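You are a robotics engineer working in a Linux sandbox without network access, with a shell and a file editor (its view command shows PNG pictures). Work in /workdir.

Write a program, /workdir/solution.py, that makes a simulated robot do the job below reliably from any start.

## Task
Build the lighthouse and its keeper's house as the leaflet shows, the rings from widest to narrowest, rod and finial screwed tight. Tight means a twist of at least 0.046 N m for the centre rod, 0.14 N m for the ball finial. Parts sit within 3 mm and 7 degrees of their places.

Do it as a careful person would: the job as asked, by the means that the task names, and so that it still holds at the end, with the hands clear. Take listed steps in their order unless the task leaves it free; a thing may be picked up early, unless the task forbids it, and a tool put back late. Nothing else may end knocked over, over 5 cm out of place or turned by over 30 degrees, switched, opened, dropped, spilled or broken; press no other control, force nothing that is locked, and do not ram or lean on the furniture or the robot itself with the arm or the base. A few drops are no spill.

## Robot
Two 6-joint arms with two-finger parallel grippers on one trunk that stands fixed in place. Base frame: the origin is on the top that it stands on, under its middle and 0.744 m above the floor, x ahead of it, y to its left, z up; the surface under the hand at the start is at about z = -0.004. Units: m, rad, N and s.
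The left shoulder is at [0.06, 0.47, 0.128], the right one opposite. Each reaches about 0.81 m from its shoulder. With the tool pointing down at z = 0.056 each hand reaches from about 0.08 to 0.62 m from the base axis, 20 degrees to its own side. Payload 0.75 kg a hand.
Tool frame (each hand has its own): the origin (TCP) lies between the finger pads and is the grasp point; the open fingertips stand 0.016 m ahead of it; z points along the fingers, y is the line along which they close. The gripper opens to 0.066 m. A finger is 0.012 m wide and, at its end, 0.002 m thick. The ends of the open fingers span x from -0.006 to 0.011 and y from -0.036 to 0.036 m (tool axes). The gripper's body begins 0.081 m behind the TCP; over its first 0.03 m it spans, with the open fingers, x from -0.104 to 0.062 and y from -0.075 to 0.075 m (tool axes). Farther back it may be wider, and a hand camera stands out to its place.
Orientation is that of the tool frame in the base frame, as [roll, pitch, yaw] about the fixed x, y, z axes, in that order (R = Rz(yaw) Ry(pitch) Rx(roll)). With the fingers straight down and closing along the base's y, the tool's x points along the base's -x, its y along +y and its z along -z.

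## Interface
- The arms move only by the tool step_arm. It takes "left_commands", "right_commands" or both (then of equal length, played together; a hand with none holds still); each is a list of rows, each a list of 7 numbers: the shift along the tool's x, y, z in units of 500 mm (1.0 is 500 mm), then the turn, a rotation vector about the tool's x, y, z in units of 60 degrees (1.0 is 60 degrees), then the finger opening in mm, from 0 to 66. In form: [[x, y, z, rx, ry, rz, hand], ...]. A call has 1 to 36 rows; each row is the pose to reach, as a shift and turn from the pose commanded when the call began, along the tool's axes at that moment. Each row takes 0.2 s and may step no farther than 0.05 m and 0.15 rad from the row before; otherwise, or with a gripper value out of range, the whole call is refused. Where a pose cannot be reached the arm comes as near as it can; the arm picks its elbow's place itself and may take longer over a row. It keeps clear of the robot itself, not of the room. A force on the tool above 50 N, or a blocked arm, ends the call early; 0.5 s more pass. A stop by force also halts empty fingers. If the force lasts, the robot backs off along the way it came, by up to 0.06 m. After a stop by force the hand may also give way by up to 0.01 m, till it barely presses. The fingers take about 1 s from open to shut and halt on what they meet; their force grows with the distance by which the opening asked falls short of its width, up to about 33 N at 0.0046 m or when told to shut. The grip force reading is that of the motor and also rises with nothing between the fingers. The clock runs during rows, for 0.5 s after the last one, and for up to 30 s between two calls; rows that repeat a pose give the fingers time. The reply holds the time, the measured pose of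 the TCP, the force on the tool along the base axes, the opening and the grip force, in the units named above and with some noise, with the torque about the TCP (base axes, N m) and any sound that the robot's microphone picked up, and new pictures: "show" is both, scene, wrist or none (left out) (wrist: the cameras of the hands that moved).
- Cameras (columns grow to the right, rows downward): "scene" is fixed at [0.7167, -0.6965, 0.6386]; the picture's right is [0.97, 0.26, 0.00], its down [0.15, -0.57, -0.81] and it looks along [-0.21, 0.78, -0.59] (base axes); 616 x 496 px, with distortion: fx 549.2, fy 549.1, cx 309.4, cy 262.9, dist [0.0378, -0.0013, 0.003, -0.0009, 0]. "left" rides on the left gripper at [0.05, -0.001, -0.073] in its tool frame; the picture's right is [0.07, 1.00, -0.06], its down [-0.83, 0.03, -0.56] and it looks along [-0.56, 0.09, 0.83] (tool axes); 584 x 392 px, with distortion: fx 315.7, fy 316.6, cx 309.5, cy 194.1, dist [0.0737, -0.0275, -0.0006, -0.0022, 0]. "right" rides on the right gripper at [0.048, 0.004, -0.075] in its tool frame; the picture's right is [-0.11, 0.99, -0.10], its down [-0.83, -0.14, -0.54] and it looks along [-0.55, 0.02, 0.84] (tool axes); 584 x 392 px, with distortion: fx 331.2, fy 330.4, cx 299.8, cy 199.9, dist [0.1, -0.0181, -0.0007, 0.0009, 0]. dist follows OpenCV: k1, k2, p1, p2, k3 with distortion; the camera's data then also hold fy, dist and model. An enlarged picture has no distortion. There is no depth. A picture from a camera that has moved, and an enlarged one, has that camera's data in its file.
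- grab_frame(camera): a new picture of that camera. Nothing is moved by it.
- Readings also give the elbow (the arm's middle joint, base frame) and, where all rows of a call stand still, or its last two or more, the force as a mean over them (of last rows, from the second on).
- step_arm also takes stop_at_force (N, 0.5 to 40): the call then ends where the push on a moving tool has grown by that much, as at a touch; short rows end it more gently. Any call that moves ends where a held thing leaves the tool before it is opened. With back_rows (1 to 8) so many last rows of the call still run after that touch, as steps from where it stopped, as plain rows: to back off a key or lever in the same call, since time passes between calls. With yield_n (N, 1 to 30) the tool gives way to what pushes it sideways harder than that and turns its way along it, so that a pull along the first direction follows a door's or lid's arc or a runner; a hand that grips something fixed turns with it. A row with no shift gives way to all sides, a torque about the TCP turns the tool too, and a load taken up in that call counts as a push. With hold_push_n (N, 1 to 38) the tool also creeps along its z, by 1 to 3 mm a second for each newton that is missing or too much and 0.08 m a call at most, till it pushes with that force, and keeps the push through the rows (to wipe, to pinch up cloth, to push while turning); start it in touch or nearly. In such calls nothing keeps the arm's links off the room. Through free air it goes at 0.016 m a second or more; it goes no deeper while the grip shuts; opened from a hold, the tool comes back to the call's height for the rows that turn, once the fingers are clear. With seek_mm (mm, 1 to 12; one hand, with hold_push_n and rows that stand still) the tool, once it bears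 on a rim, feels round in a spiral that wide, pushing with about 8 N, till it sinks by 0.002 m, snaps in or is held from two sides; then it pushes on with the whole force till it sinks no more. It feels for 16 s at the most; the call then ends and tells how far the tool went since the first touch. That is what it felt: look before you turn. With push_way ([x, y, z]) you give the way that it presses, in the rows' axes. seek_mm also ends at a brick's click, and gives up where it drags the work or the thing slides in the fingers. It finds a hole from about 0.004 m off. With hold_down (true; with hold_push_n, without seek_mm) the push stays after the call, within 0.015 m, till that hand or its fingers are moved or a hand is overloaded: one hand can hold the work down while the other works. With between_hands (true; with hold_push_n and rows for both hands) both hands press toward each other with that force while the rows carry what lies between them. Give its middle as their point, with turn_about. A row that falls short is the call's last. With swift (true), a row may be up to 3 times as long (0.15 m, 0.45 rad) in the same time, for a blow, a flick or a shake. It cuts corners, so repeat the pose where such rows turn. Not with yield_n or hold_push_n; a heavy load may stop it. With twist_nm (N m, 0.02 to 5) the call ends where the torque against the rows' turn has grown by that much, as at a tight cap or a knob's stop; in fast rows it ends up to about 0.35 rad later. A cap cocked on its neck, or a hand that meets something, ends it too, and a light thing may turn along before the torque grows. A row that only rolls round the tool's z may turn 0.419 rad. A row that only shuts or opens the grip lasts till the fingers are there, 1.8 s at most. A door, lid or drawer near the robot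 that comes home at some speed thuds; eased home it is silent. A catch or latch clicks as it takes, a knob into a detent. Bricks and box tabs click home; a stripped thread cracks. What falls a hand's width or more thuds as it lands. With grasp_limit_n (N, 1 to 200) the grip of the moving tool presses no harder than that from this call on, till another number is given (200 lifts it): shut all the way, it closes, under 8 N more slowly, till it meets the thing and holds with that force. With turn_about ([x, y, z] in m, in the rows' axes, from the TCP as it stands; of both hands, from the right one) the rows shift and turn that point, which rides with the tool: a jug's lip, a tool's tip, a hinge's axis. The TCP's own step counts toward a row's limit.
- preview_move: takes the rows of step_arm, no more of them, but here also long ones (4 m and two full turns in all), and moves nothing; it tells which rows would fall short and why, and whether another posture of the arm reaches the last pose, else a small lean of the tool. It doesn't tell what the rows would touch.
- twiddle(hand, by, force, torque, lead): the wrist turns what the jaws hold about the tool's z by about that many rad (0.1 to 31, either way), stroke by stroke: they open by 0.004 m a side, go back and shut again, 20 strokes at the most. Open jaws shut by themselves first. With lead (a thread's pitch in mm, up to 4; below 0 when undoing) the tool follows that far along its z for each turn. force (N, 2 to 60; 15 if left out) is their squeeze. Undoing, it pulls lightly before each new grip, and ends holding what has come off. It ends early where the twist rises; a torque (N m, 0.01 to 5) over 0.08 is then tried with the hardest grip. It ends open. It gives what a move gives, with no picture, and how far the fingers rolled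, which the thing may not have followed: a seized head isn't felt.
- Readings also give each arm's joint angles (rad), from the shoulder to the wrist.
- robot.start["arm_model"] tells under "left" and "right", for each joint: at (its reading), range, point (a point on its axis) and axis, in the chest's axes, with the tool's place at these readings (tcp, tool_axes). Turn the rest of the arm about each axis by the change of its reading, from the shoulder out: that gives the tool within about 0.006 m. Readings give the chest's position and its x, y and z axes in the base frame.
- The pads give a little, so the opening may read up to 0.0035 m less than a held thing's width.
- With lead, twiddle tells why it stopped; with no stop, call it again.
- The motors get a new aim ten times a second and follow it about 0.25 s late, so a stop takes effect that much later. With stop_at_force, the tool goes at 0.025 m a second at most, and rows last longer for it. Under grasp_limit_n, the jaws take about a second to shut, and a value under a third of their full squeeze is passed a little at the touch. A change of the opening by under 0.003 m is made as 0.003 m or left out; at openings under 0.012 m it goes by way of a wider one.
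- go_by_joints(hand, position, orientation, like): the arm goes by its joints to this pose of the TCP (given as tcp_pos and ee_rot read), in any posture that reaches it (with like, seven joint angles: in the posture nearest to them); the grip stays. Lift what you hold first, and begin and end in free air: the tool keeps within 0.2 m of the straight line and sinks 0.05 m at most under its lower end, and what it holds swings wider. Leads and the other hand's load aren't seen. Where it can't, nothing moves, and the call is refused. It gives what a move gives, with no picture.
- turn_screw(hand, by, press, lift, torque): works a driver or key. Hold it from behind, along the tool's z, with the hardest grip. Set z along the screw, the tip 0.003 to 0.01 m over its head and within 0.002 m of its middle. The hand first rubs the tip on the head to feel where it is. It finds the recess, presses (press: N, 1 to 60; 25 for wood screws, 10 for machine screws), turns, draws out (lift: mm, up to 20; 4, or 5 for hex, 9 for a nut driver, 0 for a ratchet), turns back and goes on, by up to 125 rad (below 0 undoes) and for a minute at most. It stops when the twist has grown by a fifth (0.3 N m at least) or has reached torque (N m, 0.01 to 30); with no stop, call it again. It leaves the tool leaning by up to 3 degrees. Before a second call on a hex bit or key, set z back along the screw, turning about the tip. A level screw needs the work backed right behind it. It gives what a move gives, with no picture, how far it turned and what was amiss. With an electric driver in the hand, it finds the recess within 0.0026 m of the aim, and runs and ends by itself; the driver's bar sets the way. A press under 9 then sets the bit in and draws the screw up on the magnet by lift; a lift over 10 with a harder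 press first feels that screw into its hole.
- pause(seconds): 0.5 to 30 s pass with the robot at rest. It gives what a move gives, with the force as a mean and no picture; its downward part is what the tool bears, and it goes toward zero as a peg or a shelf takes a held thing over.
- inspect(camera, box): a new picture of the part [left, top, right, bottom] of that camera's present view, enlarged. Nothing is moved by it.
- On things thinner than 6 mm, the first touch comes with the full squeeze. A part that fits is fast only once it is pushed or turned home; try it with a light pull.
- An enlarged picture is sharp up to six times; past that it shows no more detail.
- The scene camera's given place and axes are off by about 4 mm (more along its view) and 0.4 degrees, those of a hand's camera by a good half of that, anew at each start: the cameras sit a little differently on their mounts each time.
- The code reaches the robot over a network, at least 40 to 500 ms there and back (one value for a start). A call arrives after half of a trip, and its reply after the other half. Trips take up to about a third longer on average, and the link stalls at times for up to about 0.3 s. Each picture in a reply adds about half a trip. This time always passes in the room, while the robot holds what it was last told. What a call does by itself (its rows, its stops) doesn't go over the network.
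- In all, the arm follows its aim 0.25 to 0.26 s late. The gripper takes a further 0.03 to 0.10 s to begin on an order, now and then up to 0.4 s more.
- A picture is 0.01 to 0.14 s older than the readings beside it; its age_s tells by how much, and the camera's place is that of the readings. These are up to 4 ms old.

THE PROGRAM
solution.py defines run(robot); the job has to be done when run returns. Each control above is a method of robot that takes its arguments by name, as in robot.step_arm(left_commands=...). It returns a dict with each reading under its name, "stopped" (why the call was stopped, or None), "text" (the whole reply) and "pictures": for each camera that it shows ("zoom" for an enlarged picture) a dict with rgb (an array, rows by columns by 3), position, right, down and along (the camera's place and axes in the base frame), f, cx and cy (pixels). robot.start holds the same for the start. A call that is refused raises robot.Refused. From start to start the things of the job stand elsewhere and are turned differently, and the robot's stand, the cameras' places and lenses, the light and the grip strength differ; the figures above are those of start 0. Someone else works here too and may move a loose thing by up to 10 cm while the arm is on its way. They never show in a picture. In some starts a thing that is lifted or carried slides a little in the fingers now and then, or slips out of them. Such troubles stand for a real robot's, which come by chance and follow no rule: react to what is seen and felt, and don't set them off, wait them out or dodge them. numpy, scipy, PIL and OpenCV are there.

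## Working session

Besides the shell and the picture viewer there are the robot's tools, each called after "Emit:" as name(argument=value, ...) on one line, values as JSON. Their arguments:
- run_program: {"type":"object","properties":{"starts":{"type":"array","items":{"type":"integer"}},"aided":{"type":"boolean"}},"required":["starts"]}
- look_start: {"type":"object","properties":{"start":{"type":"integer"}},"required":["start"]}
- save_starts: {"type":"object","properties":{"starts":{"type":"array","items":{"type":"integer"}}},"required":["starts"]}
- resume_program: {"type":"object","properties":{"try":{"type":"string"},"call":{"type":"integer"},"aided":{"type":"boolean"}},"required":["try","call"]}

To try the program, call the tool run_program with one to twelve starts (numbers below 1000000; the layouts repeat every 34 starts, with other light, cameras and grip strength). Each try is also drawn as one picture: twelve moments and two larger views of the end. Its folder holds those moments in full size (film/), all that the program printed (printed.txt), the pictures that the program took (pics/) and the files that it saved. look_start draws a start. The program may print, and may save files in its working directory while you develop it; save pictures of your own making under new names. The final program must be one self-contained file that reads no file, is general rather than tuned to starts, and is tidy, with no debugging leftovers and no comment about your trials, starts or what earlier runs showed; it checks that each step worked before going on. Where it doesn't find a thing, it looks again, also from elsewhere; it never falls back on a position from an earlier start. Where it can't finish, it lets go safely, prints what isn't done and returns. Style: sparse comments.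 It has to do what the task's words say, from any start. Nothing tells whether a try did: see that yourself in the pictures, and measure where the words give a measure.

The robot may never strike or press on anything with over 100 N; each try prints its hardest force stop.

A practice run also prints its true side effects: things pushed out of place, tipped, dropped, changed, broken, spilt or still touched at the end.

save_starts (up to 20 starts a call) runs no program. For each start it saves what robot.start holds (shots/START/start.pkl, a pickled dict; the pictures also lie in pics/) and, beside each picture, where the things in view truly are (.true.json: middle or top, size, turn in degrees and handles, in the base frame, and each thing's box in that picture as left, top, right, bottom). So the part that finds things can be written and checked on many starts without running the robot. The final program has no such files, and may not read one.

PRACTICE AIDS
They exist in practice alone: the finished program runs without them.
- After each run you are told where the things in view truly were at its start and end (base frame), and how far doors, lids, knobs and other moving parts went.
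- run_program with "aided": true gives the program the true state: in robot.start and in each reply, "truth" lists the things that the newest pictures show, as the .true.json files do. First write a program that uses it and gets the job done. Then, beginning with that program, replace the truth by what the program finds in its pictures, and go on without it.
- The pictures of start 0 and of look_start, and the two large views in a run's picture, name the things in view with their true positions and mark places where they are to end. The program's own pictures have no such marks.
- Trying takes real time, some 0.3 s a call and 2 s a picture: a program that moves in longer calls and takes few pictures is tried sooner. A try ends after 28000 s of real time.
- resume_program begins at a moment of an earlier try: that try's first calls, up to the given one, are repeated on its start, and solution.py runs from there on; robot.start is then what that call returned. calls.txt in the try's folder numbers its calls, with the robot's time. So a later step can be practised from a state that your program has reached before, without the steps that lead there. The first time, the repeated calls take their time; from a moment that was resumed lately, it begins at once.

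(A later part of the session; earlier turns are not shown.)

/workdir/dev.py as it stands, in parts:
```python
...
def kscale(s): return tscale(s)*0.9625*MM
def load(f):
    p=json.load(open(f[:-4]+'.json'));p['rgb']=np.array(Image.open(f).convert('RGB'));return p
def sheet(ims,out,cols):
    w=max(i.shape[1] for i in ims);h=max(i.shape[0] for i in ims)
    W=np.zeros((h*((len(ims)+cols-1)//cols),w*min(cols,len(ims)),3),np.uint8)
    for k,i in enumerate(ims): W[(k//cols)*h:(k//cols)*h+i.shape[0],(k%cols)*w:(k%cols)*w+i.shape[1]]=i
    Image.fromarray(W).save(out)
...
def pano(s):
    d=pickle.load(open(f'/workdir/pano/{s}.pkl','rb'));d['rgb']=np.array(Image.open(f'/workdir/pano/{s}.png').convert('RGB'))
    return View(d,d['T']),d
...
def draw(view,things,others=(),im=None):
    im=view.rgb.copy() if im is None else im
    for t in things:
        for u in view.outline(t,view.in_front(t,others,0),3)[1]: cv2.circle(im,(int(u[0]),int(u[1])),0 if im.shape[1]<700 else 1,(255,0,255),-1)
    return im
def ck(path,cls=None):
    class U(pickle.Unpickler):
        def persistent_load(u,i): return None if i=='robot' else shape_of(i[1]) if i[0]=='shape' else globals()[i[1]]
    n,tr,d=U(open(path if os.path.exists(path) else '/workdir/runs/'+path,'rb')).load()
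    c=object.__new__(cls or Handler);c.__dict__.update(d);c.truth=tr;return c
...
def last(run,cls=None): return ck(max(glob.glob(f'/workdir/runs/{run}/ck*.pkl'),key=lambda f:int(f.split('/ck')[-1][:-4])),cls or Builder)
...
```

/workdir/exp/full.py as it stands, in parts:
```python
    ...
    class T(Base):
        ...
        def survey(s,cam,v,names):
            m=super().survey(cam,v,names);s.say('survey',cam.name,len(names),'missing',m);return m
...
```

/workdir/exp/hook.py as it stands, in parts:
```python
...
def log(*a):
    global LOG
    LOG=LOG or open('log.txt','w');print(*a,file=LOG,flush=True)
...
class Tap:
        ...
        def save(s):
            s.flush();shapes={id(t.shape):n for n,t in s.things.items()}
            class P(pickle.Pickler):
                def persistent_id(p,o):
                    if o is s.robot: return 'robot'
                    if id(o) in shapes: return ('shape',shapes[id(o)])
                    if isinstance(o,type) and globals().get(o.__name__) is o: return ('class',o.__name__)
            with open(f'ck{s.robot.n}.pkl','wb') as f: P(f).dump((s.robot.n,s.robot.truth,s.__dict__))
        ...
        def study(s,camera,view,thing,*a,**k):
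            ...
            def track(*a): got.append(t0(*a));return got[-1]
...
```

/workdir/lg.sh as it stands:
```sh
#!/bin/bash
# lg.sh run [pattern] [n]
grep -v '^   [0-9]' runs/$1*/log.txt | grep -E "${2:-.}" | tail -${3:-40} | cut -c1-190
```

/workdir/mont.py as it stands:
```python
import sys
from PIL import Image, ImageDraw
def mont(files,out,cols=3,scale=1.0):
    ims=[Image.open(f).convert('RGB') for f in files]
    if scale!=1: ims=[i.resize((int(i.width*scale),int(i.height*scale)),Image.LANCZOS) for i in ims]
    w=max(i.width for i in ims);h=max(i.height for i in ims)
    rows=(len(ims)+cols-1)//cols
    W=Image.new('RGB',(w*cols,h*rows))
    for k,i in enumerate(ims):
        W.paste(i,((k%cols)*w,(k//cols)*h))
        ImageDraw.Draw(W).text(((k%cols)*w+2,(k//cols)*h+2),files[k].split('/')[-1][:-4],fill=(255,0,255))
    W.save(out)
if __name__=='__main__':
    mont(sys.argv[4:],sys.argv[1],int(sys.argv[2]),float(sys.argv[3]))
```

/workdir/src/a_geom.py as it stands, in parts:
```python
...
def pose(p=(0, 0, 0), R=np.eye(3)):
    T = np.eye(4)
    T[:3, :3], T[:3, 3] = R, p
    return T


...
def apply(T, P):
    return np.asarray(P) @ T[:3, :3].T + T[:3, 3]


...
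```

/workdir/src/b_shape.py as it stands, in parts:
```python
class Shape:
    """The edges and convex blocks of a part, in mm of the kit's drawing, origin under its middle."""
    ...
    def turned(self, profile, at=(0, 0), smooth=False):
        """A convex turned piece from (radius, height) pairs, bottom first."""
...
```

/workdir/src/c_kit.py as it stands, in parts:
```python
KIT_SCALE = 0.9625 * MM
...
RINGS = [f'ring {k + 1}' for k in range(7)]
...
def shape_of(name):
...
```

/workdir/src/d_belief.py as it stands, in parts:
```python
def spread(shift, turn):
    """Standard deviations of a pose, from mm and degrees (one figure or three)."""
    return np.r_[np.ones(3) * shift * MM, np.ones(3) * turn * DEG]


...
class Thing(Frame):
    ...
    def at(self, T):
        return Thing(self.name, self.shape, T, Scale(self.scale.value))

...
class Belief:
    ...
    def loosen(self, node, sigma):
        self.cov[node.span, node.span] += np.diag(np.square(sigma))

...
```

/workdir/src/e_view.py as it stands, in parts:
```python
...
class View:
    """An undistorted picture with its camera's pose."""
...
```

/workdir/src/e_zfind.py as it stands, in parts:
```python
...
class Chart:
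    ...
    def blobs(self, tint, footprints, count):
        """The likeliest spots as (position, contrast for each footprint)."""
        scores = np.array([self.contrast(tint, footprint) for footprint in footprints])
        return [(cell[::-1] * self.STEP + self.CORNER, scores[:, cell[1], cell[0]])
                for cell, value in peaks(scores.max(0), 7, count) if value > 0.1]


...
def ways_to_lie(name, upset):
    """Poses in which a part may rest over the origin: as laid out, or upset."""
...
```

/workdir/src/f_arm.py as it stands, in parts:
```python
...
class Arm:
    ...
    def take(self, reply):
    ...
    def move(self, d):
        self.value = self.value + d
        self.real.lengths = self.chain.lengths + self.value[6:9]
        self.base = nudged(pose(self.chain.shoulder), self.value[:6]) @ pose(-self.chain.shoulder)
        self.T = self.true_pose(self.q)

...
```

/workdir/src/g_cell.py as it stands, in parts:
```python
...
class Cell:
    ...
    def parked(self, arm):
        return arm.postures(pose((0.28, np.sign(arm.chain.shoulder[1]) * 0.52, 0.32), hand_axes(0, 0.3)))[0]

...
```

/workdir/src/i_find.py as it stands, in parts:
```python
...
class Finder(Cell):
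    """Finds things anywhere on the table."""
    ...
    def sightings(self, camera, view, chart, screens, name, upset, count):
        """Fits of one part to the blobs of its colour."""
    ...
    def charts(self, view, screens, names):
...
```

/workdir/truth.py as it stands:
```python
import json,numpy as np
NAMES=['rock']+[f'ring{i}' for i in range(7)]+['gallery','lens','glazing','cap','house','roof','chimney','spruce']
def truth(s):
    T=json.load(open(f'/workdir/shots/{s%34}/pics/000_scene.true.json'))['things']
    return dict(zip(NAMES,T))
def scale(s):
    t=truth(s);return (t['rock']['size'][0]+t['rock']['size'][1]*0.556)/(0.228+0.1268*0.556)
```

View /tmp/m.png

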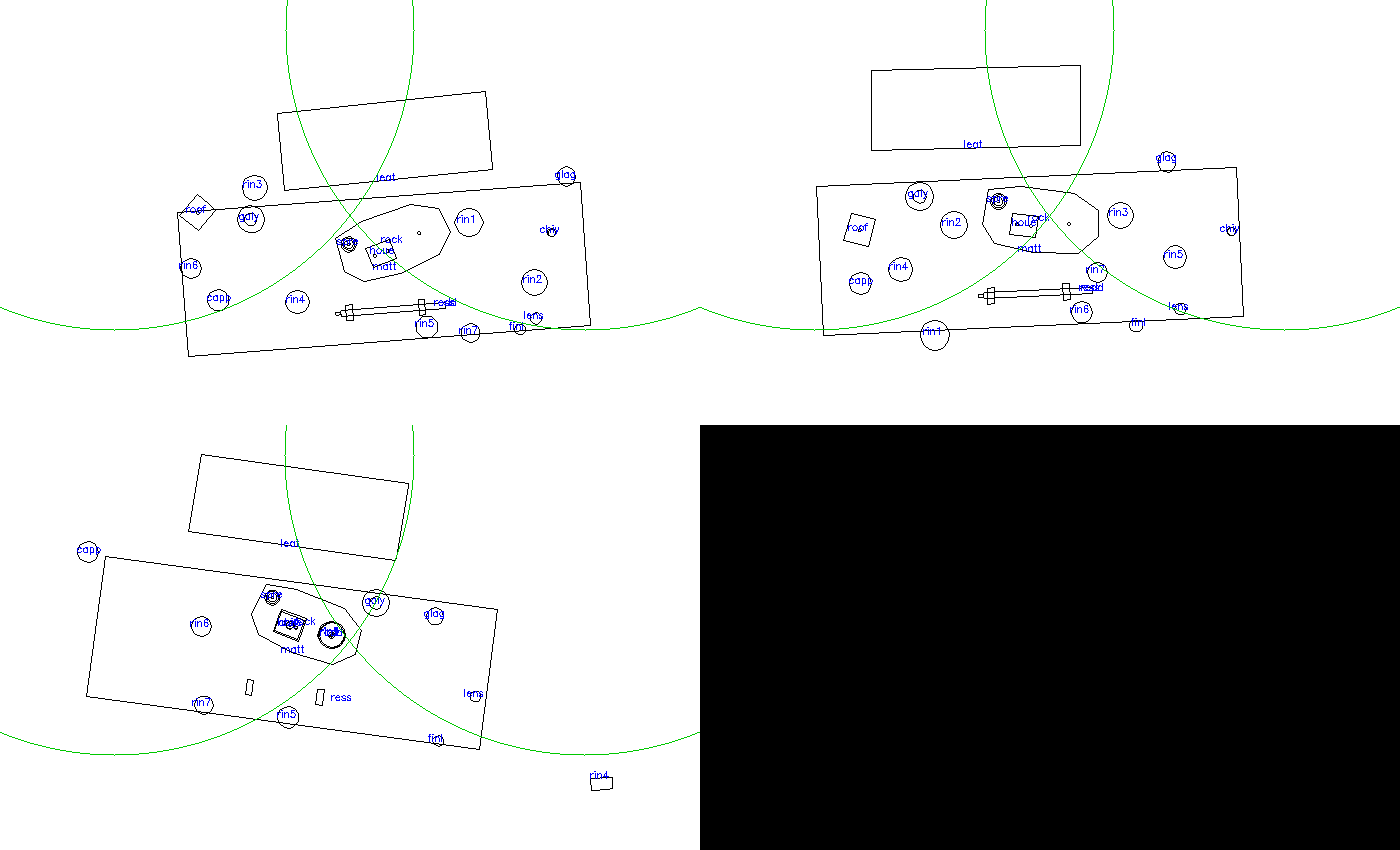

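```bash
cd /workdir && grep -E 'ring 4|survey' runs/026_start104/log.txt | cut -c1-150 | head -32; ls runs/026_start104/P*
```

```text
#13 t7 r37 survey scene 18 missing []
#565 t1069 r1620 STEP ring 4
   569l ring 4   NO sh0.24 n186 su9 d[ 6.7  6.2  8.   1.  -2.8 -3.6] err[105.9 472.   11.1] tilt 89.8/0
#569 t1091 r1637 SETBACK lost sight of the ring 4 < step take take
#571 t1097 r1641 STEP ring 4
#583 t1111 r1658 survey scene 1 missing []
   585l ring 4   NO sh0.16 n184 su0 d[ 0.1  0.4  0.5 -0.   0.2  0.6] err[105.8 471.7  11.2] tilt 89.7/0
#585 t1126 r1671 SETBACK lost sight of the ring 4 < step take take
#587 t1133 r1675 STEP ring 4
#598 t1141 r1689 survey scene 1 missing []
   601l ring 4   NO sh0.20 n155 su11 d[-15.3  13.1  -8.5   1.8   2.1   1.2] err[104.6 486.7  11.2] tilt 89.6/0
#601 t1163 r1708 SETBACK lost sight of the ring 4 < step take take
#603 t1170 r1712 STEP ring 4
#615 t1184 r1730 survey scene 1 missing []
#615 t1184 r1749 SETBACK no hand can bring the ring 4 to its place < step route
#617 t1213 r1763 STEP ring 4
#617 t1213 r1780 SETBACK no hand can bring the ring 4 to its place < step route
#619 t1236 r1792 STEP ring 4
#619 t1236 r1810 SETBACK no hand can bring the ring 4 to its place < step route
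#621 t1257 r1820 STEP ring 4
#621 t1257 r1840 SETBACK no hand can bring the ring 4 to its place < step route
#622 t1276 r1849 STEP ring 4
#622 t1276 r1871 SETBACK no hand can bring the ring 4 to its place < step route
#622 t1276 r1871 STEP ring 4
#622 t1276 r1894 SETBACK no hand can bring the ring 4 to its place < step route
#622 t1276 r1894 STEP ring 4
#622 t1276 r1915 SETBACK no hand can bring the ring 4 to its place < step route
<run_path>.Setback: no hand can bring the ring 4 to its place
runs/026_start104/P0583.jpg
runs/026_start104/P0598.jpg
runs/026_start104/P0615.jpg
```

```bash
cd /workdir && cat t7.py; ls pano | grep png | tr '\n' ' '; ./py -c "
from dev import *
v,d=pano(104);print(v.size)
c=ck('026_start104/ck565.pkl',Builder)
v.T=c.scene.T
Image.fromarray(draw(v,[c.things['ring 4']])).resize((v.size*0.6).astype(int).tolist(),Image.LANCZOS).save('/tmp/m.png')"
```

```text
from dev import *
import types
ALL=RINGS+['house','roof','chimney','spruce','rod','gallery','lens','glazing','cap','finial']
class F(Finder):
    def sightings(s,*a):
        f=super().sightings(*a)
        if getattr(s,"ch",None) is not a[2]: s.ch=a[2];s.last=[]
        s.last+=f;return f
    def adopt(s,camera,view,fit):
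        n=fit.thing.name
        riv=[f for f in s.last if f is not fit and (f.thing.name==n)!=(norm(f.thing.point(f.thing.shape.corners.mean(0))-fit.thing.point(fit.thing.shape.corners.mean(0)))<0.02)]
        r=max(riv,key=lambda f:f.rank,default=None)
        s.log[n]=f'{fit.rank:.2f} su{fit.surprise:4.1f} n{fit.count:3d}'+(f' | {r.thing.name} {r.rank:.2f} n{r.count} su{r.surprise:.1f}' if r else '')
        s.bad[n]=fit.merit<0.8 or (r and r.rank>fit.rank-0.1)
        return super().adopt(camera,view,fit)
for s in map(int,sys.argv[1:]):
    v,d=pano(s);c=F(types.SimpleNamespace(start=d['start']));c.log={};c.bad={}
    for a in c.arms: a.q=c.parked(a);a.move(0)
    t0=time.time();miss=c.survey(c.scene,v,["rock"]+ALL);print(s,'missing',miss,'t %.1f'%(time.time()-t0),'scale %.3f'%(c.scale.value/kscale(s)))
    tr=tru(s)
    for n,l in c.log.items():
        t=c.things[n];e=''
        if n in tr: e=(t.point((t.shape.corners.min(0)+t.shape.corners.max(0))/2)-tr[n]['centre'])/MM
        if n=='rock': e0=e
        if c.bad[n] or n=='rock' or (n in tr and norm(e-e0)>9): print('  %-8s'%n,l,np.round(e) if n in tr else '','tilt %.0f'%(angle(t.T[:3,2],EZ)/DEG))
    v.T=c.scene.T
    Image.fromarray(draw(v,c.things.values())).save(f'v/p{s}.png')
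102.png 103.png 104.png 105.png 106.png 107.png 108.png 109.png 110.png 111.png 112.png 113.png 68.png 69.png 72.png 76.png 77.png 80.png 90.png [1708 1386]
```

View /tmp/m.png

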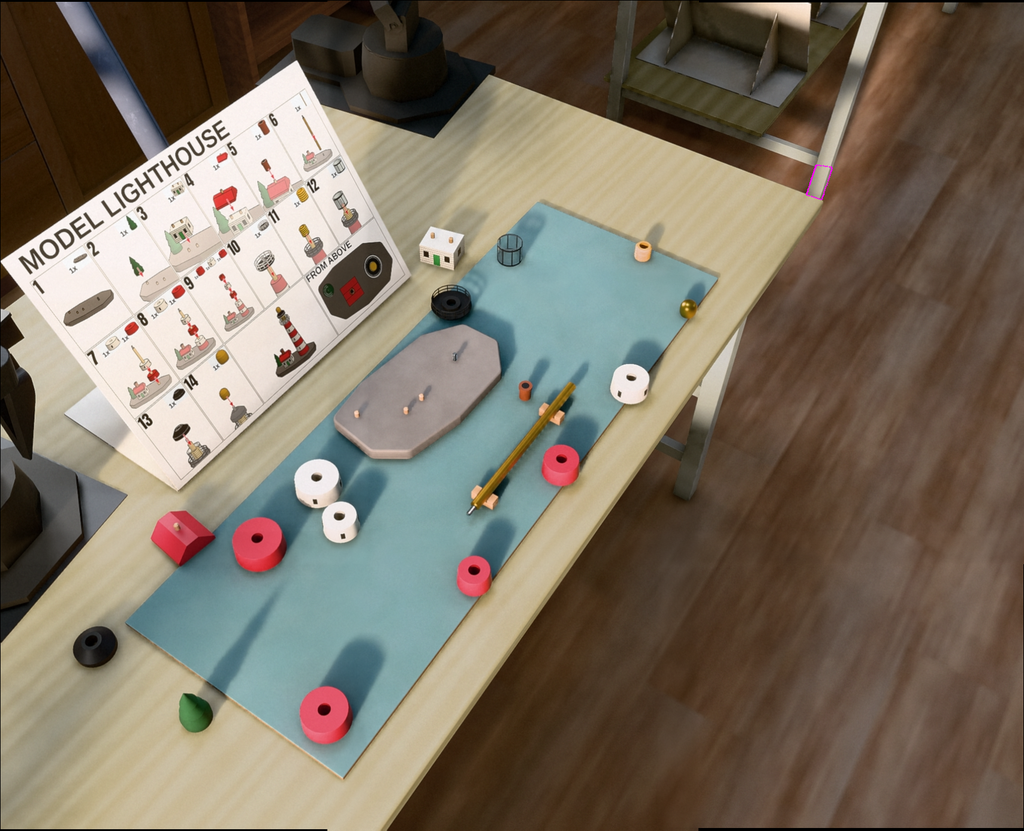

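```bash
cd /workdir && sed -i 's/    for t in things:\n/XX/; s/^    for t in things:$/    for t in [t for t in things if t.name!="rests"]:/' dev.py && mkdir -p v && (python3 t7.py 102 103 104 105 106 107 > /tmp/o1 & python3 t7.py 108 109 110 111 112 113 > /tmp/o2; wait); cat /tmp/o1 /tmp/o2 | grep -v '  rock'
```

```text
102 missing [] t 15.2 scale 1.019
  rod      0.99 su 0.3 n121 | rod 0.90 n124 su0.2  tilt 90
  spruce   0.96 su 0.2 n 57 | spruce 0.87 n30 su1.6 [  0. -15.  -3.] tilt 1
  gallery  0.81 su 0.3 n127 | glazing 0.62 n69 su1.4 [ -2. -21.  -9.] tilt 1
103 missing [] t 14.5 scale 1.003
  rod      0.97 su 0.2 n131 | rod 0.90 n134 su0.2  tilt 90
  gallery  0.89 su 1.2 n150 | glazing 0.54 n85 su0.4 [ -4. -10.  -7.] tilt 0
104 missing [] t 16.0 scale 1.012
  rod      0.91 su 0.3 n116 | rod 0.89 n113 su0.3  tilt 90
  gallery  0.84 su 0.0 n137 | cap 0.49 n59 su2.2 [ -5.   3. -10.] tilt 0
  ring 4   0.88 su 0.5 n 44 | ring 4 0.18 n59 su2.8 [104. 471.  -0.] tilt 90
105 missing [] t 14.9 scale 1.005
  rod      0.92 su 0.1 n107 | rod 0.88 n116 su0.4  tilt 90
  gallery  0.89 su 1.2 n132 | glazing 0.52 n72 su0.9 [ 5.  5. -6.] tilt 1
  lens     0.87 su 0.1 n 32 | finial 0.86 n22 su1.9 [4. 7. 2.] tilt 1
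  roof     0.83 su 1.5 n 90 | roof 0.36 n79 su6.4 [ 6. 13.  2.] tilt 1
106 missing [] t 12.3 scale 0.993
  rod      0.94 su 0.1 n130 | rod 0.90 n119 su2.9  tilt 90
  gallery  0.87 su 4.4 n184 | gallery 0.43 n142 su0.8 [ -1. -10.  -0.] tilt 1
107 missing [] t 12.2 scale 1.014
  rod      0.99 su 0.1 n119 | rod 0.89 n122 su0.3  tilt 89
  gallery  0.82 su 1.9 n137 | cap 0.45 n59 su2.7 [ -5. -12.  -7.] tilt 2
108 missing [] t 15.6 scale 1.005
  rod      0.97 su 0.5 n117 | rod 0.88 n119 su0.2  tilt 90
  lens     0.89 su 0.2 n 33 | finial 0.85 n20 su0.8 [-1.  8.  1.] tilt 1
  gallery  0.82 su 0.2 n128 | cap 0.47 n58 su2.9 [-7.  9. -5.] tilt 1
109 missing [] t 16.7 scale 1.000
  rod      1.00 su 0.1 n101 | rod 0.90 n108 su2.5  tilt 90
  gallery  0.79 su 1.3 n125 [ 5. -1. -5.] tilt 0
110 missing [] t 13.3 scale 1.010
  gallery  0.84 su 1.5 n136 | glazing 0.46 n76 su3.3 [ 3. -8. -7.] tilt 2
111 missing [] t 30.5 scale 0.996
  mat      0.99 su 2.4 n302 | mat 0.97 n302 su4.8  tilt 0
  rod      0.97 su 0.1 n116 | rod 0.91 n113 su0.1  tilt 90
  house    0.78 su 2.2 n121 | house 0.17 n104 su0.8 [  1. -18.   5.] tilt 1
112 missing [] t 12.5 scale 0.997
  rod      0.91 su 0.3 n113 | rod 0.89 n111 su0.1  tilt 90
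  finial   0.89 su 0.3 n 18 | finial 0.83 n18 su0.2  tilt 0
  lens     0.86 su 0.5 n 30 | finial 0.83 n18 su0.2 [14. -5. -1.] tilt 1
113 missing [] t 13.3 scale 1.001
  rod      0.97 su 0.3 n114 | rod 0.90 n111 su0.3  tilt 90
  gallery  0.85 su 1.5 n147 | glazing 0.62 n86 su0.9 [-4. -7. -3.] tilt 1
```

```bash
cd /workdir && cat > /tmp/a.py <<'E'
from dev import *
v,d=pano(104);c=Finder(SimpleNamespace(start=d['start']))
for a in c.arms: a.q=c.parked(a);a.move(0)
c.survey(c.scene,v,['rock','ring 1','ring 2']);v.T=c.scene.T
screens=[t for t in c.screens(c.scene) if t.name!='mat']
ch=next(c.charts(v,screens,RINGS))
fp=[apply(ways_to_lie('ring 4',False)[0],shape_of('ring 4').corners*KIT_SCALE)[:,:2]]
for sp,co in ch.blobs('white',fp,12): print(sp,co)
fs=c.sightings(c.scene,v,ch,screens,'ring 4',False,12)
for f in fs: print(f.thing.T[:3,3],'%.2f %.1f %d %.2f'%(f.share,f.surprise,f.count,f.rank),f.thing.scale.value/c.scale.value)
im=draw(v,[f.thing for f in fs])[580:700,990:1110]
sheet([cv2.resize(i,None,fx=4,fy=4,interpolation=cv2.INTER_CUBIC) for i in(im,v.rgb[580:700,990:1110])],'/tmp/m.png',2)
E
./py /tmp/a.py
```

```text
[0.61 0.03] [0.81]
[ 0.4 -0.3] [0.81]
[0.29 0.15] [0.74]
[ 0.15 -0.31] [0.47]
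[ 0.61 -0.28] [0.39]
[ 0.64 -0.11] [0.36]
[ 0.19 -0.32] [0.33]
[0.69 0.07] [0.33]
[ 0.6  -0.37] [0.33]
[0.69 0.09] [0.32]
[ 0.26 -0.44] [0.3]
[ 0.59 -0.47] [0.3]
[ 0.61  0.03 -0.  ] 0.73 3.2 58 0.70 0.9950259618583428
[ 0.4  -0.29 -0.  ] 0.18 17.0 65 0.05 0.9761186740131735
[ 0.29  0.14 -0.01] 0.36 0.9 54 0.35 1.004385527113578
[ 0.7   0.04 -0.01] 0.31 2.9 59 0.27 0.9941172535362465
[ 0.25 -0.43 -0.  ] 0.21 0.9 65 0.16 1.0001211971663304
```

View /tmp/m.png

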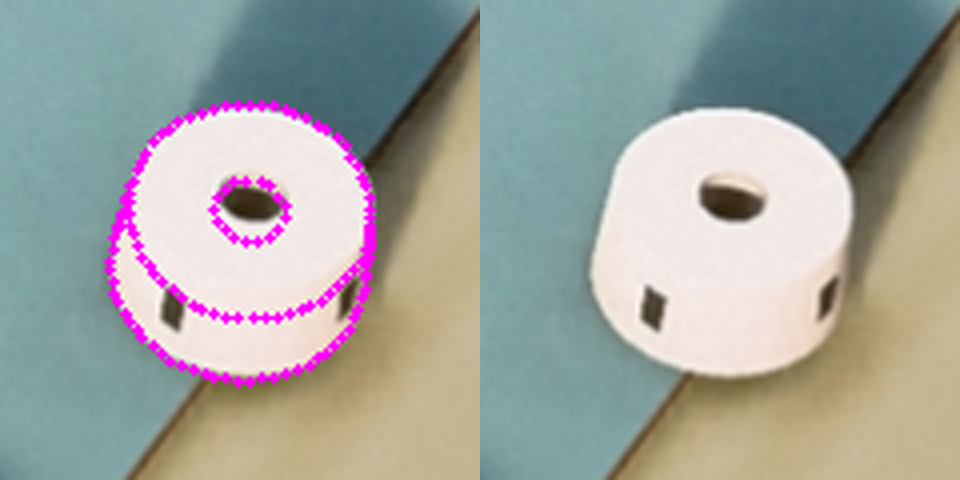

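```bash
cd /workdir && awk '/STEP gallery/{f=1} f' runs/026_start112/log.txt | awk '/SETBACK/{n++} n<1' | grep -v ' rock  ' | cut -c1-125 | grep -vE '^   [0-9]+s (ring|rod)' | sed -E 's/ +/ /g; s/ rock \[.*//' | tail -100
```

```text
 821l glazing sh0.82 n381 su4 d[ 0.3 -0.2 -0.6 0. -0.3 0.1] err[ 6.9 -1.3 7.9] tilt 0.7/0
#822 t1435 r2234 width 33.1/34.5 sq 9 [ 1.1 0.2 -0.5 -0.4 -0.2 0.2]
 824l glazing sh0.81 n375 su0 d[ 0.5 0.1 0.1 0.1 -0.4 0. ] err[ 7.4 -0.9 7.6] tilt 1.0/0
 826l glazing sh0.84 n379 su0 d[ 0.2 -0.2 0.1 -0.5 -0.2 -0. ] err[ 7.1 -1.3 0.5] tilt 1.2/1
 828s glazing sh0.89 n184 su9 d[-0.8 1.1 1.5 0.7 1.3 0. ] err[ 6.5 -0.3 1.9] tilt 0.4/1
 829r rod sh0.81 n40 su0 d[ 1.1 0.6 0.5 0.1 -0.1 0. ] 
 829r glazing sh0.79 n137 su1 d[ 0.9 0.3 -0.1 0.2 -0.1 -0.1] err[ 6.7 -0.5 2.1] tilt 0.3/1
 830l glazing sh0.82 n367 su5 d[ 0.1 -0. -0.1 -0.5 -0.6 -0. ] err[ 6.3 -0.2 1.6] tilt 0.4/1
 830 thread [ 15.6 2.2 103.7] tilt 0.3
 832s glazing sh0.89 n188 su3 d[-0.1 0.1 -0.2 0.5 0.6 0. ] err[ 6.2 -0.6 1.9] tilt 0.8/0
 833r rod sh0.76 n44 su2 d[-0. -0.4 -0.1 -0.1 -0.3 0.3] 
 833r glazing sh0.88 n173 su2 d[-0.5 -0.5 -0.1 -0. 0.1 -0. ] err[ 6.2 -0.6 1.8] tilt 0.9/0
 834l rod sh0.76 n37 su0 d[-0. 0. 0. 0. -0. 0.] 
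 834l glazing sh0.82 n361 su5 d[-0. -0.1 -0.1 -0.5 -0.5 -0. ] err[ 5.9 -0.3 1.5] tilt 0.6/0
 834 thread [ 0.7 -1.5 53.6] tilt 0.8
 836s glazing sh0.86 n189 su1 d[ 0.2 0. -0.1 0.1 0.3 -0. ] err[5.6 0.2 1. ] tilt 0.3/0
 837r rod sh0.74 n45 su1 d[ 0.1 -0. -0.1 -0.1 -0.1 0. ] 
 837r glazing sh0.91 n177 su1 d[ 0.3 0. -0.1 0. -0.2 0. ] err[5.7 0.1 1.1] tilt 0.2/0
 838l rod sh0.79 n33 su5 d[-0.5 0.5 -0.4 -0.2 -0.1 0.1] 
 838l glazing sh0.81 n363 su4 d[-0.1 -0. 0. -0.4 -0.5 -0. ] err[5.8 0.1 1.2] tilt 0.1/0
 838 thread [ 0.5 -1.8 57.4] tilt 0.2
 840s glazing sh0.85 n189 su2 d[ 0.1 0.2 0.2 -0. 0.4 -0. ] err[6.6 0.1 1.7] tilt 0.3/1
 841r rod sh0.73 n45 su0 d[ 0.1 -0. -0.1 0. -0. 0. ] 
 841r glazing sh0.91 n177 su1 d[ 0.2 0.1 -0.1 0.1 -0.2 0. ] err[6.6 0.1 1.7] tilt 0.2/1
 842l rod sh0.84 n31 su4 d[-0.3 0.2 -0.2 -0.2 -0.1 0.1] 
 842l glazing sh0.82 n363 su4 d[-0.1 -0.1 -0. -0.3 -0.5 -0. ] err[6.5 0.1 1.7] tilt 0.2/1
 842 thread [ 0.3 -1.7 58. ] tilt 0.2
 844s glazing sh0.85 n189 su1 d[ 0.1 0.1 0. 0.1 0.3 -0. ] err[ 6.3 -0.8 1.4] tilt 0.2/1
 845r rod sh0.75 n45 su0 d[ 0.1 -0.1 -0. 0. 0. -0. ] 
 845r glazing sh0.92 n176 su1 d[ 0. 0.2 -0.2 0.1 -0.1 -0. ] err[ 6.2 -0.7 1.3] tilt 0.1/1
 846l rod sh0.72 n33 su4 d[-0.2 0.3 -0.2 -0.2 -0.2 0.1] 
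 846l glazing sh0.81 n365 su4 d[-0. -0.1 0.1 -0.3 -0.5 -0.1] err[ 6.2 -0.7 1.3] tilt 0.1/1
 846 thread [ 0.5 -1.5 57.7] tilt 0.1
 848s glazing sh0.90 n179 su1 d[-0.1 -0. 0.1 0.3 0.3 0. ] err[6.2 0.1 1.2] tilt 0.3/1
 849r rod sh0.82 n13 su0 d[ 0.1 -0. 0. 0. 0. -0. ] 
 849r glazing sh0.83 n165 su1 d[-0.3 0. -0.3 0. 0.1 -0. ] err[5.9 0.3 0.8] tilt 0.3/1
 850l rod sh0.61 n46 su1 d[ 0.2 0.3 -0.2 0. -0. 0. ] 
 850l glazing sh0.83 n308 su2 d[-0. -0.1 0.1 -0.2 -0.4 -0.1] err[5.9 0.3 0.8] tilt 0.4/1
 850 thread [ 0.3 0.3 34.3] tilt 0.3
#851 t1466 r2287 let go drop 0
 854s glazing sh0.75 n172 su2 d[ 0.7 -0.5 -2.4 1.2 0.6 -0. ] err[ 6.5 -0.2 2.2] tilt 1.1/0
 855r rod sh0.86 n53 su1 d[-0.2 0.4 -0.1 -0. -0.1 0.1] 
 855r glazing sh0.75 n233 su3 d[-0.2 -0.1 -0.1 0.1 -0.6 -0.2] err[6.1 0.1 1.6] tilt 1.1/0
 855 sits [-0.4 -0.3 -2.9] tilt 1.2
#855 t1471 r2295 DONE glazing [-0.4 -0.3 -2.9]
#855 t1471 r2295 STEP cap
#855 t1471 r2296 pick right lean 42 cost 0.8
 858r cap sh0.98 n184 su1 d[-1.5 -1.2 -0.7 -0.1 -0.2 0. ] err[ 8.4 -1.2 5.1] tilt 0.2/0
 860r cap sh0.98 n283 su0 d[ 0.1 0.1 0.1 0. -0. 0. ] err[ 8.5 -1.1 5.1] tilt 0.2/0
 862r cap sh0.94 n309 su0 d[ 0. -0.1 0.3 0. 0. -0. ] err[ 8.5 -1.2 5.1] tilt 0.2/0
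 864r cap sh0.95 n313 su1 d[ 0.1 -0.1 0.3 0. 0.1 -0. ] err[ 8.5 -1.2 5.1] tilt 0.2/0
#865 t1492 r2317 width 42.1/43.2 sq 17 [ 1.5 -0. -0.3 0.2 0.5 -0.1]
 867r cap sh0.95 n282 su0 d[ 0. -0.1 0. 0. -0. 0. ] err[ 7.3 -1.1 4.6] tilt 0.1/0
 869r cap sh0.96 n293 su0 d[ 0. -0. 0. 0.1 -0.1 -0. ] err[ 7.6 -0.8 2.8] tilt 0.4/0
 871s cap sh0.96 n75 su0 d[-0.2 0.1 -0.7 0.1 0.2 -0. ] err[ 7.4 -0.7 2.1] tilt 0.3/0
 872l rod sh0.91 n42 su1 d[ 2.3 0.7 1.4 0. -0.2 0.2] 
 872l cap sh0.89 n79 su1 d[-0.2 -0.7 -0.6 -0. -0.1 -0.1] err[ 7.3 -0.6 2. ] tilt 0.2/0
 873r cap sh0.94 n216 su0 d[ 0.1 0.1 -0. 0. -0.1 -0. ] err[ 7.3 -0.6 2. ] tilt 0.3/0
 873 thread [-7.9 15.5 74.1] tilt 0.3
 875s cap sh0.95 n78 su1 d[ 0.4 0.1 -0.3 0. 0.3 -0. ] err[ 6.6 -1. 2.1] tilt 0.2/0
 876l rod sh1.00 n29 su0 d[0.4 0.1 0.1 0. 0. 0. ] 
 876l cap sh0.94 n104 su1 d[ 0. 0.2 -0.2 -0.1 -0.1 0. ] err[ 6.5 -0.8 1.9] tilt 0.1/0
 877r rod sh1.00 n14 su0 d[ 0.1 -0.1 0. 0. 0. -0. ] 
 877r cap sh0.91 n192 su0 d[ 0. -0. -0. 0. -0.2 0. ] err[ 6.5 -0.8 1.8] tilt 0.1/0
 877 thread [ 0.9 1. 27. ] tilt 0.3
 879s cap sh0.94 n75 su0 d[-0.1 0. 0. 0.1 0.2 -0. ] err[ 6.7 -0.6 2.2] tilt 0.3/0
 880l rod sh1.00 n28 su0 d[ 0.1 -0. -0. 0. 0. 0. ] 
 880l cap sh0.95 n103 su1 d[ 0. 0. -0.2 -0.1 -0.2 0. ] err[ 6.6 -0.5 2.1] tilt 0.4/0
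 881r rod sh1.00 n16 su0 d[ 0.1 -0. 0. 0. 0. -0. ] 
 881r cap sh0.90 n193 su0 d[ 0.1 -0. 0. 0. -0.1 0. ] err[ 6.6 -0.5 2. ] tilt 0.4/0
 881 thread [-0.3 0.3 27.2] tilt 0.2
 883s cap sh0.96 n75 su1 d[-0.1 0.2 0.3 0. 0.3 0. ] err[ 6.5 -0.9 2. ] tilt 0.5/1
 884l cap sh0.93 n95 su0 d[ 0. 0. 0. -0.1 -0.2 0. ] err[ 6.5 -0.9 2. ] tilt 0.5/1
 885r rod sh0.74 n14 su9 d[-3.9 3.7 0.2 -0.2 -0.2 0.7] 
 885r cap sh0.93 n173 su1 d[ 0.1 -0.1 -0.1 0.1 -0.2 0. ] err[ 6.5 -0.9 1.9] tilt 0.5/1
 885 thread [-4.9 -2. 6. ] tilt 0.3
#886 t1518 r2368 let go drop 0
 889s cap sh0.95 n139 su2 d[ 0.5 -0.2 -4.2 0.2 0.3 -0.1] err[5. 0.9 0.8] tilt 0.1/0
 890l rod sh0.99 n30 su1 d[ 0.5 -0.5 0.1 0.1 0. -0. ] 
 890l cap sh0.96 n195 su1 d[ 0.6 -0.7 1. 0. 0.1 -0.2] err[ 5.9 -0.1 2.1] tilt 0.1/0
 890 sits [-0.8 -0.5 -2.8] tilt 0.4
#890 t1523 r2384 DONE cap [-0.8 -0.5 -2.8]
#890 t1523 r2384 STEP finial
#890 t1523 r2384 pick left lean 42 cost 0.8
 893l finial sh1.00 n67 su4 d[-2.4 3.7 -3.3 -0.9 -0.4 0.3] 
 895l finial sh1.00 n122 su2 d[ 0.5 -0.6 -0.5 -1.2 -0.2 -0.5] 
 897l finial sh0.97 n121 su1 d[-0. -0.5 -0.3 -0.6 -0.1 0. ] 
#898 t1543 r2401 width 21.2/21.8 sq 16 [-1.1 0. -0.9 0.1 -0.6 0.2]
 900l finial sh0.75 n138 su1 d[ 0.2 -0.3 0.2 -3. -1. 0. ] 
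 902l finial sh0.78 n149 su1 d[ 0.2 -0.2 0. -2.2 -1.6 -0. ] 
 904s finial sh0.86 n37 su2 d[-0.2 1.2 2. 1.7 1.3 0.1] 
 905r rod sh0.65 n24 su0 d[ 1.7 -0.7 1. 0.1 -0.1 -0.1] 
 905r finial sh0.77 n29 su1 d[-0.2 0.9 -1.4 0.5 0.5 -0. ] 
 906l rod NO sh0.87 n9 su2 d[-0.8 0.9 -0.5 0. 0. 0.1] 
 906l finial sh0.73 n85 su1 d[ 0.2 -0.3 -0.1 -0.7 -0.6 -0. ] 
 906 thread [16.8 1.2 50. ] tilt 0.2
 908s finial sh0.88 n37 su1 d[ 0. 0.3 -0.2 1. 0.6 -0. ] 
 909r rod NO sh0.98 n8 su0 d[-0.1 -0.3 0. 0. -0. 0. ] 
 909r finial sh0.78 n41 su2 d[-0.6 0.4 -0.5 1.1 0.9 -0.1] 
 910l finial sh0.84 n69 su0 d[ 0.2 -0.2 0. -0.2 -0.2 0. ] 
```

```bash
cd /workdir && cat > /tmp/a.py <<'E'
import re,glob
from dev import *
for d in sorted(glob.glob('runs/026_start*')):
    L=open(d+'/log.txt').read();s=int(d.split('start')[1])
    z=[(m[0],m[1].split()[-1]) for m in re.findall(r'DONE ([a-z 0-9]+?) \[([^\]]*)\]',L)]
    c=last(d[5:]);print(s,'%.3f'%(c.scale.value/kscale(s%34)),' '.join(v for n,v in z))
E
./py /tmp/a.py; cd runs/026_start112; python3 ../../mont.py /tmp/m.png 3 0.75 L0876l.jpg L0890l.jpg L0897l.jpg L0906l.jpg L0908s.jpg L0909r.jpg
```

```text
102 1.010 -0.2 -0.5 -0.2 -0.3 -0.4 -0.8 -1.1 -1.7 -1.7 -2.5 -2.4 -3.2
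103 1.007 -0.4 -0.5 -0.3 -0.1 -0.3 -0.9 -1.1 -1.3 -1.9 -2.3 -2.4 -3.
104 1.011 -0.2 -0.6 -0.4 -0.2 -0.6 -0.8 -0.7 -1.6
105 1.009 0.2 -0.6 -0.4 -0.2
106 1.006 -0.3 -0.4 -0.3 -0.1 0.2 -1.2 -1.1 -2. -2.1 -2.6 -3.2 -2.6 -3.5 -3.4 -2.9
107 1.009 -0.5 -0.7 -0.1 -0.4
108 1.007 -0.7 -0.4 -0.4 -0.2 1. -1.3 -1.8 -2. -3.3 -3. -3.1 -4.5 -4. -4.3
109 1.005 -0.3 -1.1 -0.3 -0.3
110 1.012 -0.6 -0.7
111 1.009 -0.1 -0.6
112 1.008 -0.3 -0.5 -1. -0.2 -1.4 -0.1 -1.3 -1.3 -1.4 -1.7 -2.3 -2.1 -3.6 -3.2 -2.9 -2.8
113 1.006 -0.2 -0.4 -0.3 -0.2 -0.8 -0.4 -0.7 -1.5 -2.2 -2.2 -2.8 -2.4 -3.1 -3.6 -2.2 -1.6
```

View /tmp/m.png

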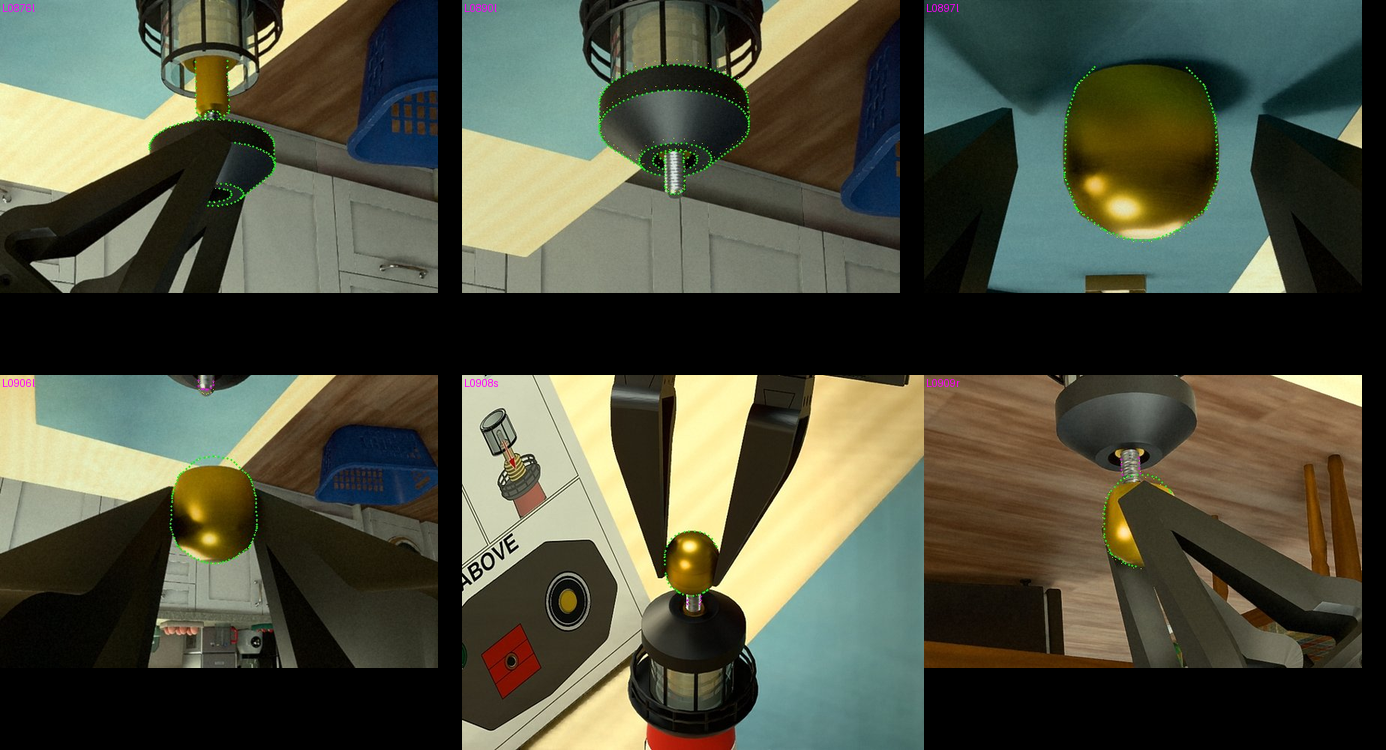

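```bash
cd /workdir && ./lg.sh 026_start106 . 2000 | awk '/STEP lens/{f=1} f' | awk '/DONE lens/{n++} n<1' | sed -E 's/ +/ /g; s/ rock \[[^]]*\] [0-9.]+//' | head -32; echo; ./lg.sh 026_start113 '^#|^!' 2000 | awk '/STEP lens/{f=1} f' | awk '/STEP finial/{n++} n<3' | grep -v STEP | cut -c1-110
```

```text
#752 t1346 r2075 STEP lens
#752 t1346 r2077 pick left lean 42 cost 0.8
#760 t1366 r2094 width 21.2/22.4 sq 16 [-1.9 -0. -1.4 0.1 -0.1 -0. ]
 768 thread [10.3 11.2 96.4] tilt 0.6 [-14.1 15.9 -11.5]
 772 thread [ 0.9 -0.2 53.8] tilt 0.4 [ 2.8 -2.3 7.1]
 776 thread [-1.2 1.6 37.2] tilt 0.7 [ 14.7 -16.6 9.9]
 781 thread [-0.5 0.9 53. ] tilt 0.2 [-14.8 16.3 -11.6]
 785 thread [-0.3 0.5 35.9] tilt 0.4 [ 15. -17.5 10. ]
 790 thread [ 1.4 -0.2 53.2] tilt 0.3 [-14.6 17.4 -9.6]
 794 thread [-1.1 -0.5 53.8] tilt 0.3 [-14.2 14.9 -9.7]
 798 thread [-0.6 0.5 36.2] tilt 0.7 [ 14.9 -14.7 7.2]
 803 thread [ 0.6 0.4 52.4] tilt 0.1 [-15.7 15.8 -10. ]
 807 thread [-0.3 0.3 33.9] tilt 0.3 [ 15.6 -15.8 7.7]
 812 thread [ 0. 0.9 51.9] tilt 0.1 [-12.6 15. -10.2]
 816 thread [-0.1 0.7 35.9] tilt 0.6 [ 15.5 -17.3 8.9]
#817 t1424 r2250 SETBACK the lens does not go on < step fit thread
#817 t1424 r2250 let go drop -1
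#820 t1432 r2258 STEP lens
 822 sits [ 0.2 0.1 -3.4] tilt 0.5 

#811 t1386 r2139 SETBACK no hand can bring the lens to its place < step route
#813 t1411 r2172 SETBACK no hand can bring the lens to its place < step route
#815 t1433 r2207 SETBACK no hand can bring the lens to its place < step route
#817 t1456 r2230 pick left lean 58 cost 11.2
#828 t1486 r2261 width 20.2/21.6 sq 16 [ 4.9  0.1  1.8 -0.1  0.3  0.2]
#845 t1512 r2332 let go drop 0
#849 t1516 r2341 DONE lens [ 0.4  0.5 -3.6] rock [466.9 -86.7] 89.8
#849 t1516 r2342 pick left lean 52 cost 0.7
#861 t1544 r2366 width 32.9/33.5 sq 5 [-0.6  0.1  0.6 -0.2 -0.2  0.2]
!   [862 step_arm] stopped in row 7 (left hand): the held thing left the tool; the commanded pose is now the m
#862 t1547 r2369 SETBACK the left arm was stopped on its way < step lift glide follow send
#862 t1547 r2369 SETBACK lost sight of the glazing < 
#862 t1547 r2369 let go drop -1
#878 t1568 r2393 survey scene 1 missing []
#878 t1568 r2393 pick left lean 58 cost 0.8
#889 t1590 r2412 width 32.2/33.5 sq 8 [-0.2 -0.   0.  -0.  -0.2 -0. ]
#967 t1664 r2528 let go drop 0
#971 t1669 r2535 DONE glazing [ 0.8 -0.6 -2.2] rock [467.8 -86.6] 90.8
#971 t1669 r2536 pick right lean 42 cost 0.9
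#982 t1692 r2554 width 38.9/41.9 sq 16 [ 2.   0.1  0.3 -0.2  0.3  0.3]
#1002 t1716 r2597 SETBACK lost sight of the rock < step fit thread watch watch
#1003 t1720 r2617 let go drop -1
#1016 t1736 r2644 survey scene 1 missing []
#1017 t1736 r2648 DONE cap [ 0.2  0.1 -1.6] rock [468.4 -86.8] 90.8
#1017 t1736 r2649 pick left lean 42 cost 0.8
#1024 t1759 r2661 width 20.7/21.1 sq 17 [ 2.4  0.1 -0.9 -0.2 -0.1  0.4]
#1026 t1761 r2665 SETBACK the finial sits badly in the hand < step fit carry
#1033 t1772 r2680 let go drop 0
#1039 t1782 r2692 pick left lean 52 cost 0.9
#1047 t1795 r2705 width 19.8/21.1 sq 16 [-0.1 -0.  -1.3  0.   0.2 -0. ]
#1062 t1818 r2741 SETBACK lost sight of the rock < step fit thread watch watch
```

```bash
cd /workdir && ls runs/026_start112/pics | tail -3; cat >> dev.py <<'E'
def shot(run,n,c):
    "the zoom picture of call n with the camera where checkpoint c puts it"
    d='/workdir/runs/'+run;Ls=sorted(glob.glob(d+'/L*.jpg'));k=[int(f[-9:-5]) for f in Ls].index(n);side=Ls[k][-5]
    p=load(sorted(glob.glob(d+'/pics/*zoom.png'),key=lambda f:int(f.split('/')[-1].split('_')[0]))[k])
    r=[r for m,_,r in pickle.load(open(d+'/log.pkl','rb'))['log'] if m<n][-1]
    for a in c.arms: a.take(r)
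    cam={'s':c.scene,'l':c.arms[0].camera,'r':c.arms[1].camera}[side]
    return View(p,cam.T),cam
E
cat > /tmp/a.py <<'E'
from dev import *
from scipy.optimize import minimize
sets=[]
for run,k,ns in(('026_start112',890,(893,895,897)),('026_start113',1017,(1019,1021,1023))):
    c=ck(f'{run}/ck{k}.pkl',Builder);t=c.things['finial']
    for n in ns:
        try: v,cam=shot(run,n,c)
        except ValueError: print('no',n);continue
        c.belief.loosen(t,spread((2,2,0),0));c.study(cam,v,t);v.T=cam.T
        sets.append((v,t.at(pose(t.T[:3,3]))))
def mk(P): return Shape().turned(P,smooth=True)
ims=[]
for name,P in dict(old=[(6.7, 0), (10, 4.3), (11.1, 8.8), (11.1, 17.2), (9.45, 21.6), (5.7, 24.6),(2.5, 26)],
  a=[(8.8,0),(10.3,3.2),(11,7),(11,14),(10,17.5),(7.8,20.8),(4.5,23.1),(1.5,24)],
  b=[(8,0),(10,3),(11,7),(11,14),(10,17.5),(7.8,20.8),(4.5,23.1),(1.5,24)]).items():
    o=[]
    for v,t in sets:
        t=t.at(t.T);t.shape=mk(P);f=track(v,t,np.diag(np.r_[spread(2,0.5),0.003]**2),[]);o.append('%.2f/%.0f'%(f.share,f.surprise))
        if v in(sets[2][0],sets[-1][0]): ims.append(draw(v,[f.thing])[30:370,130:450])
    print(name,*o)
sheet(ims[::2]+ims[1::2],'/tmp/m.png',3)
E
./py /tmp/a.py
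```

```text
998_zoom.png
999_zoom.json
999_zoom.png
old 1.00/0 0.90/1 0.66/0 0.93/1 0.87/0 0.76/0
a 0.81/1 0.75/2 0.58/3 0.55/1 0.70/2 0.73/3
b 0.81/1 0.58/1 0.62/1 0.71/1 0.61/1 0.71/1
```

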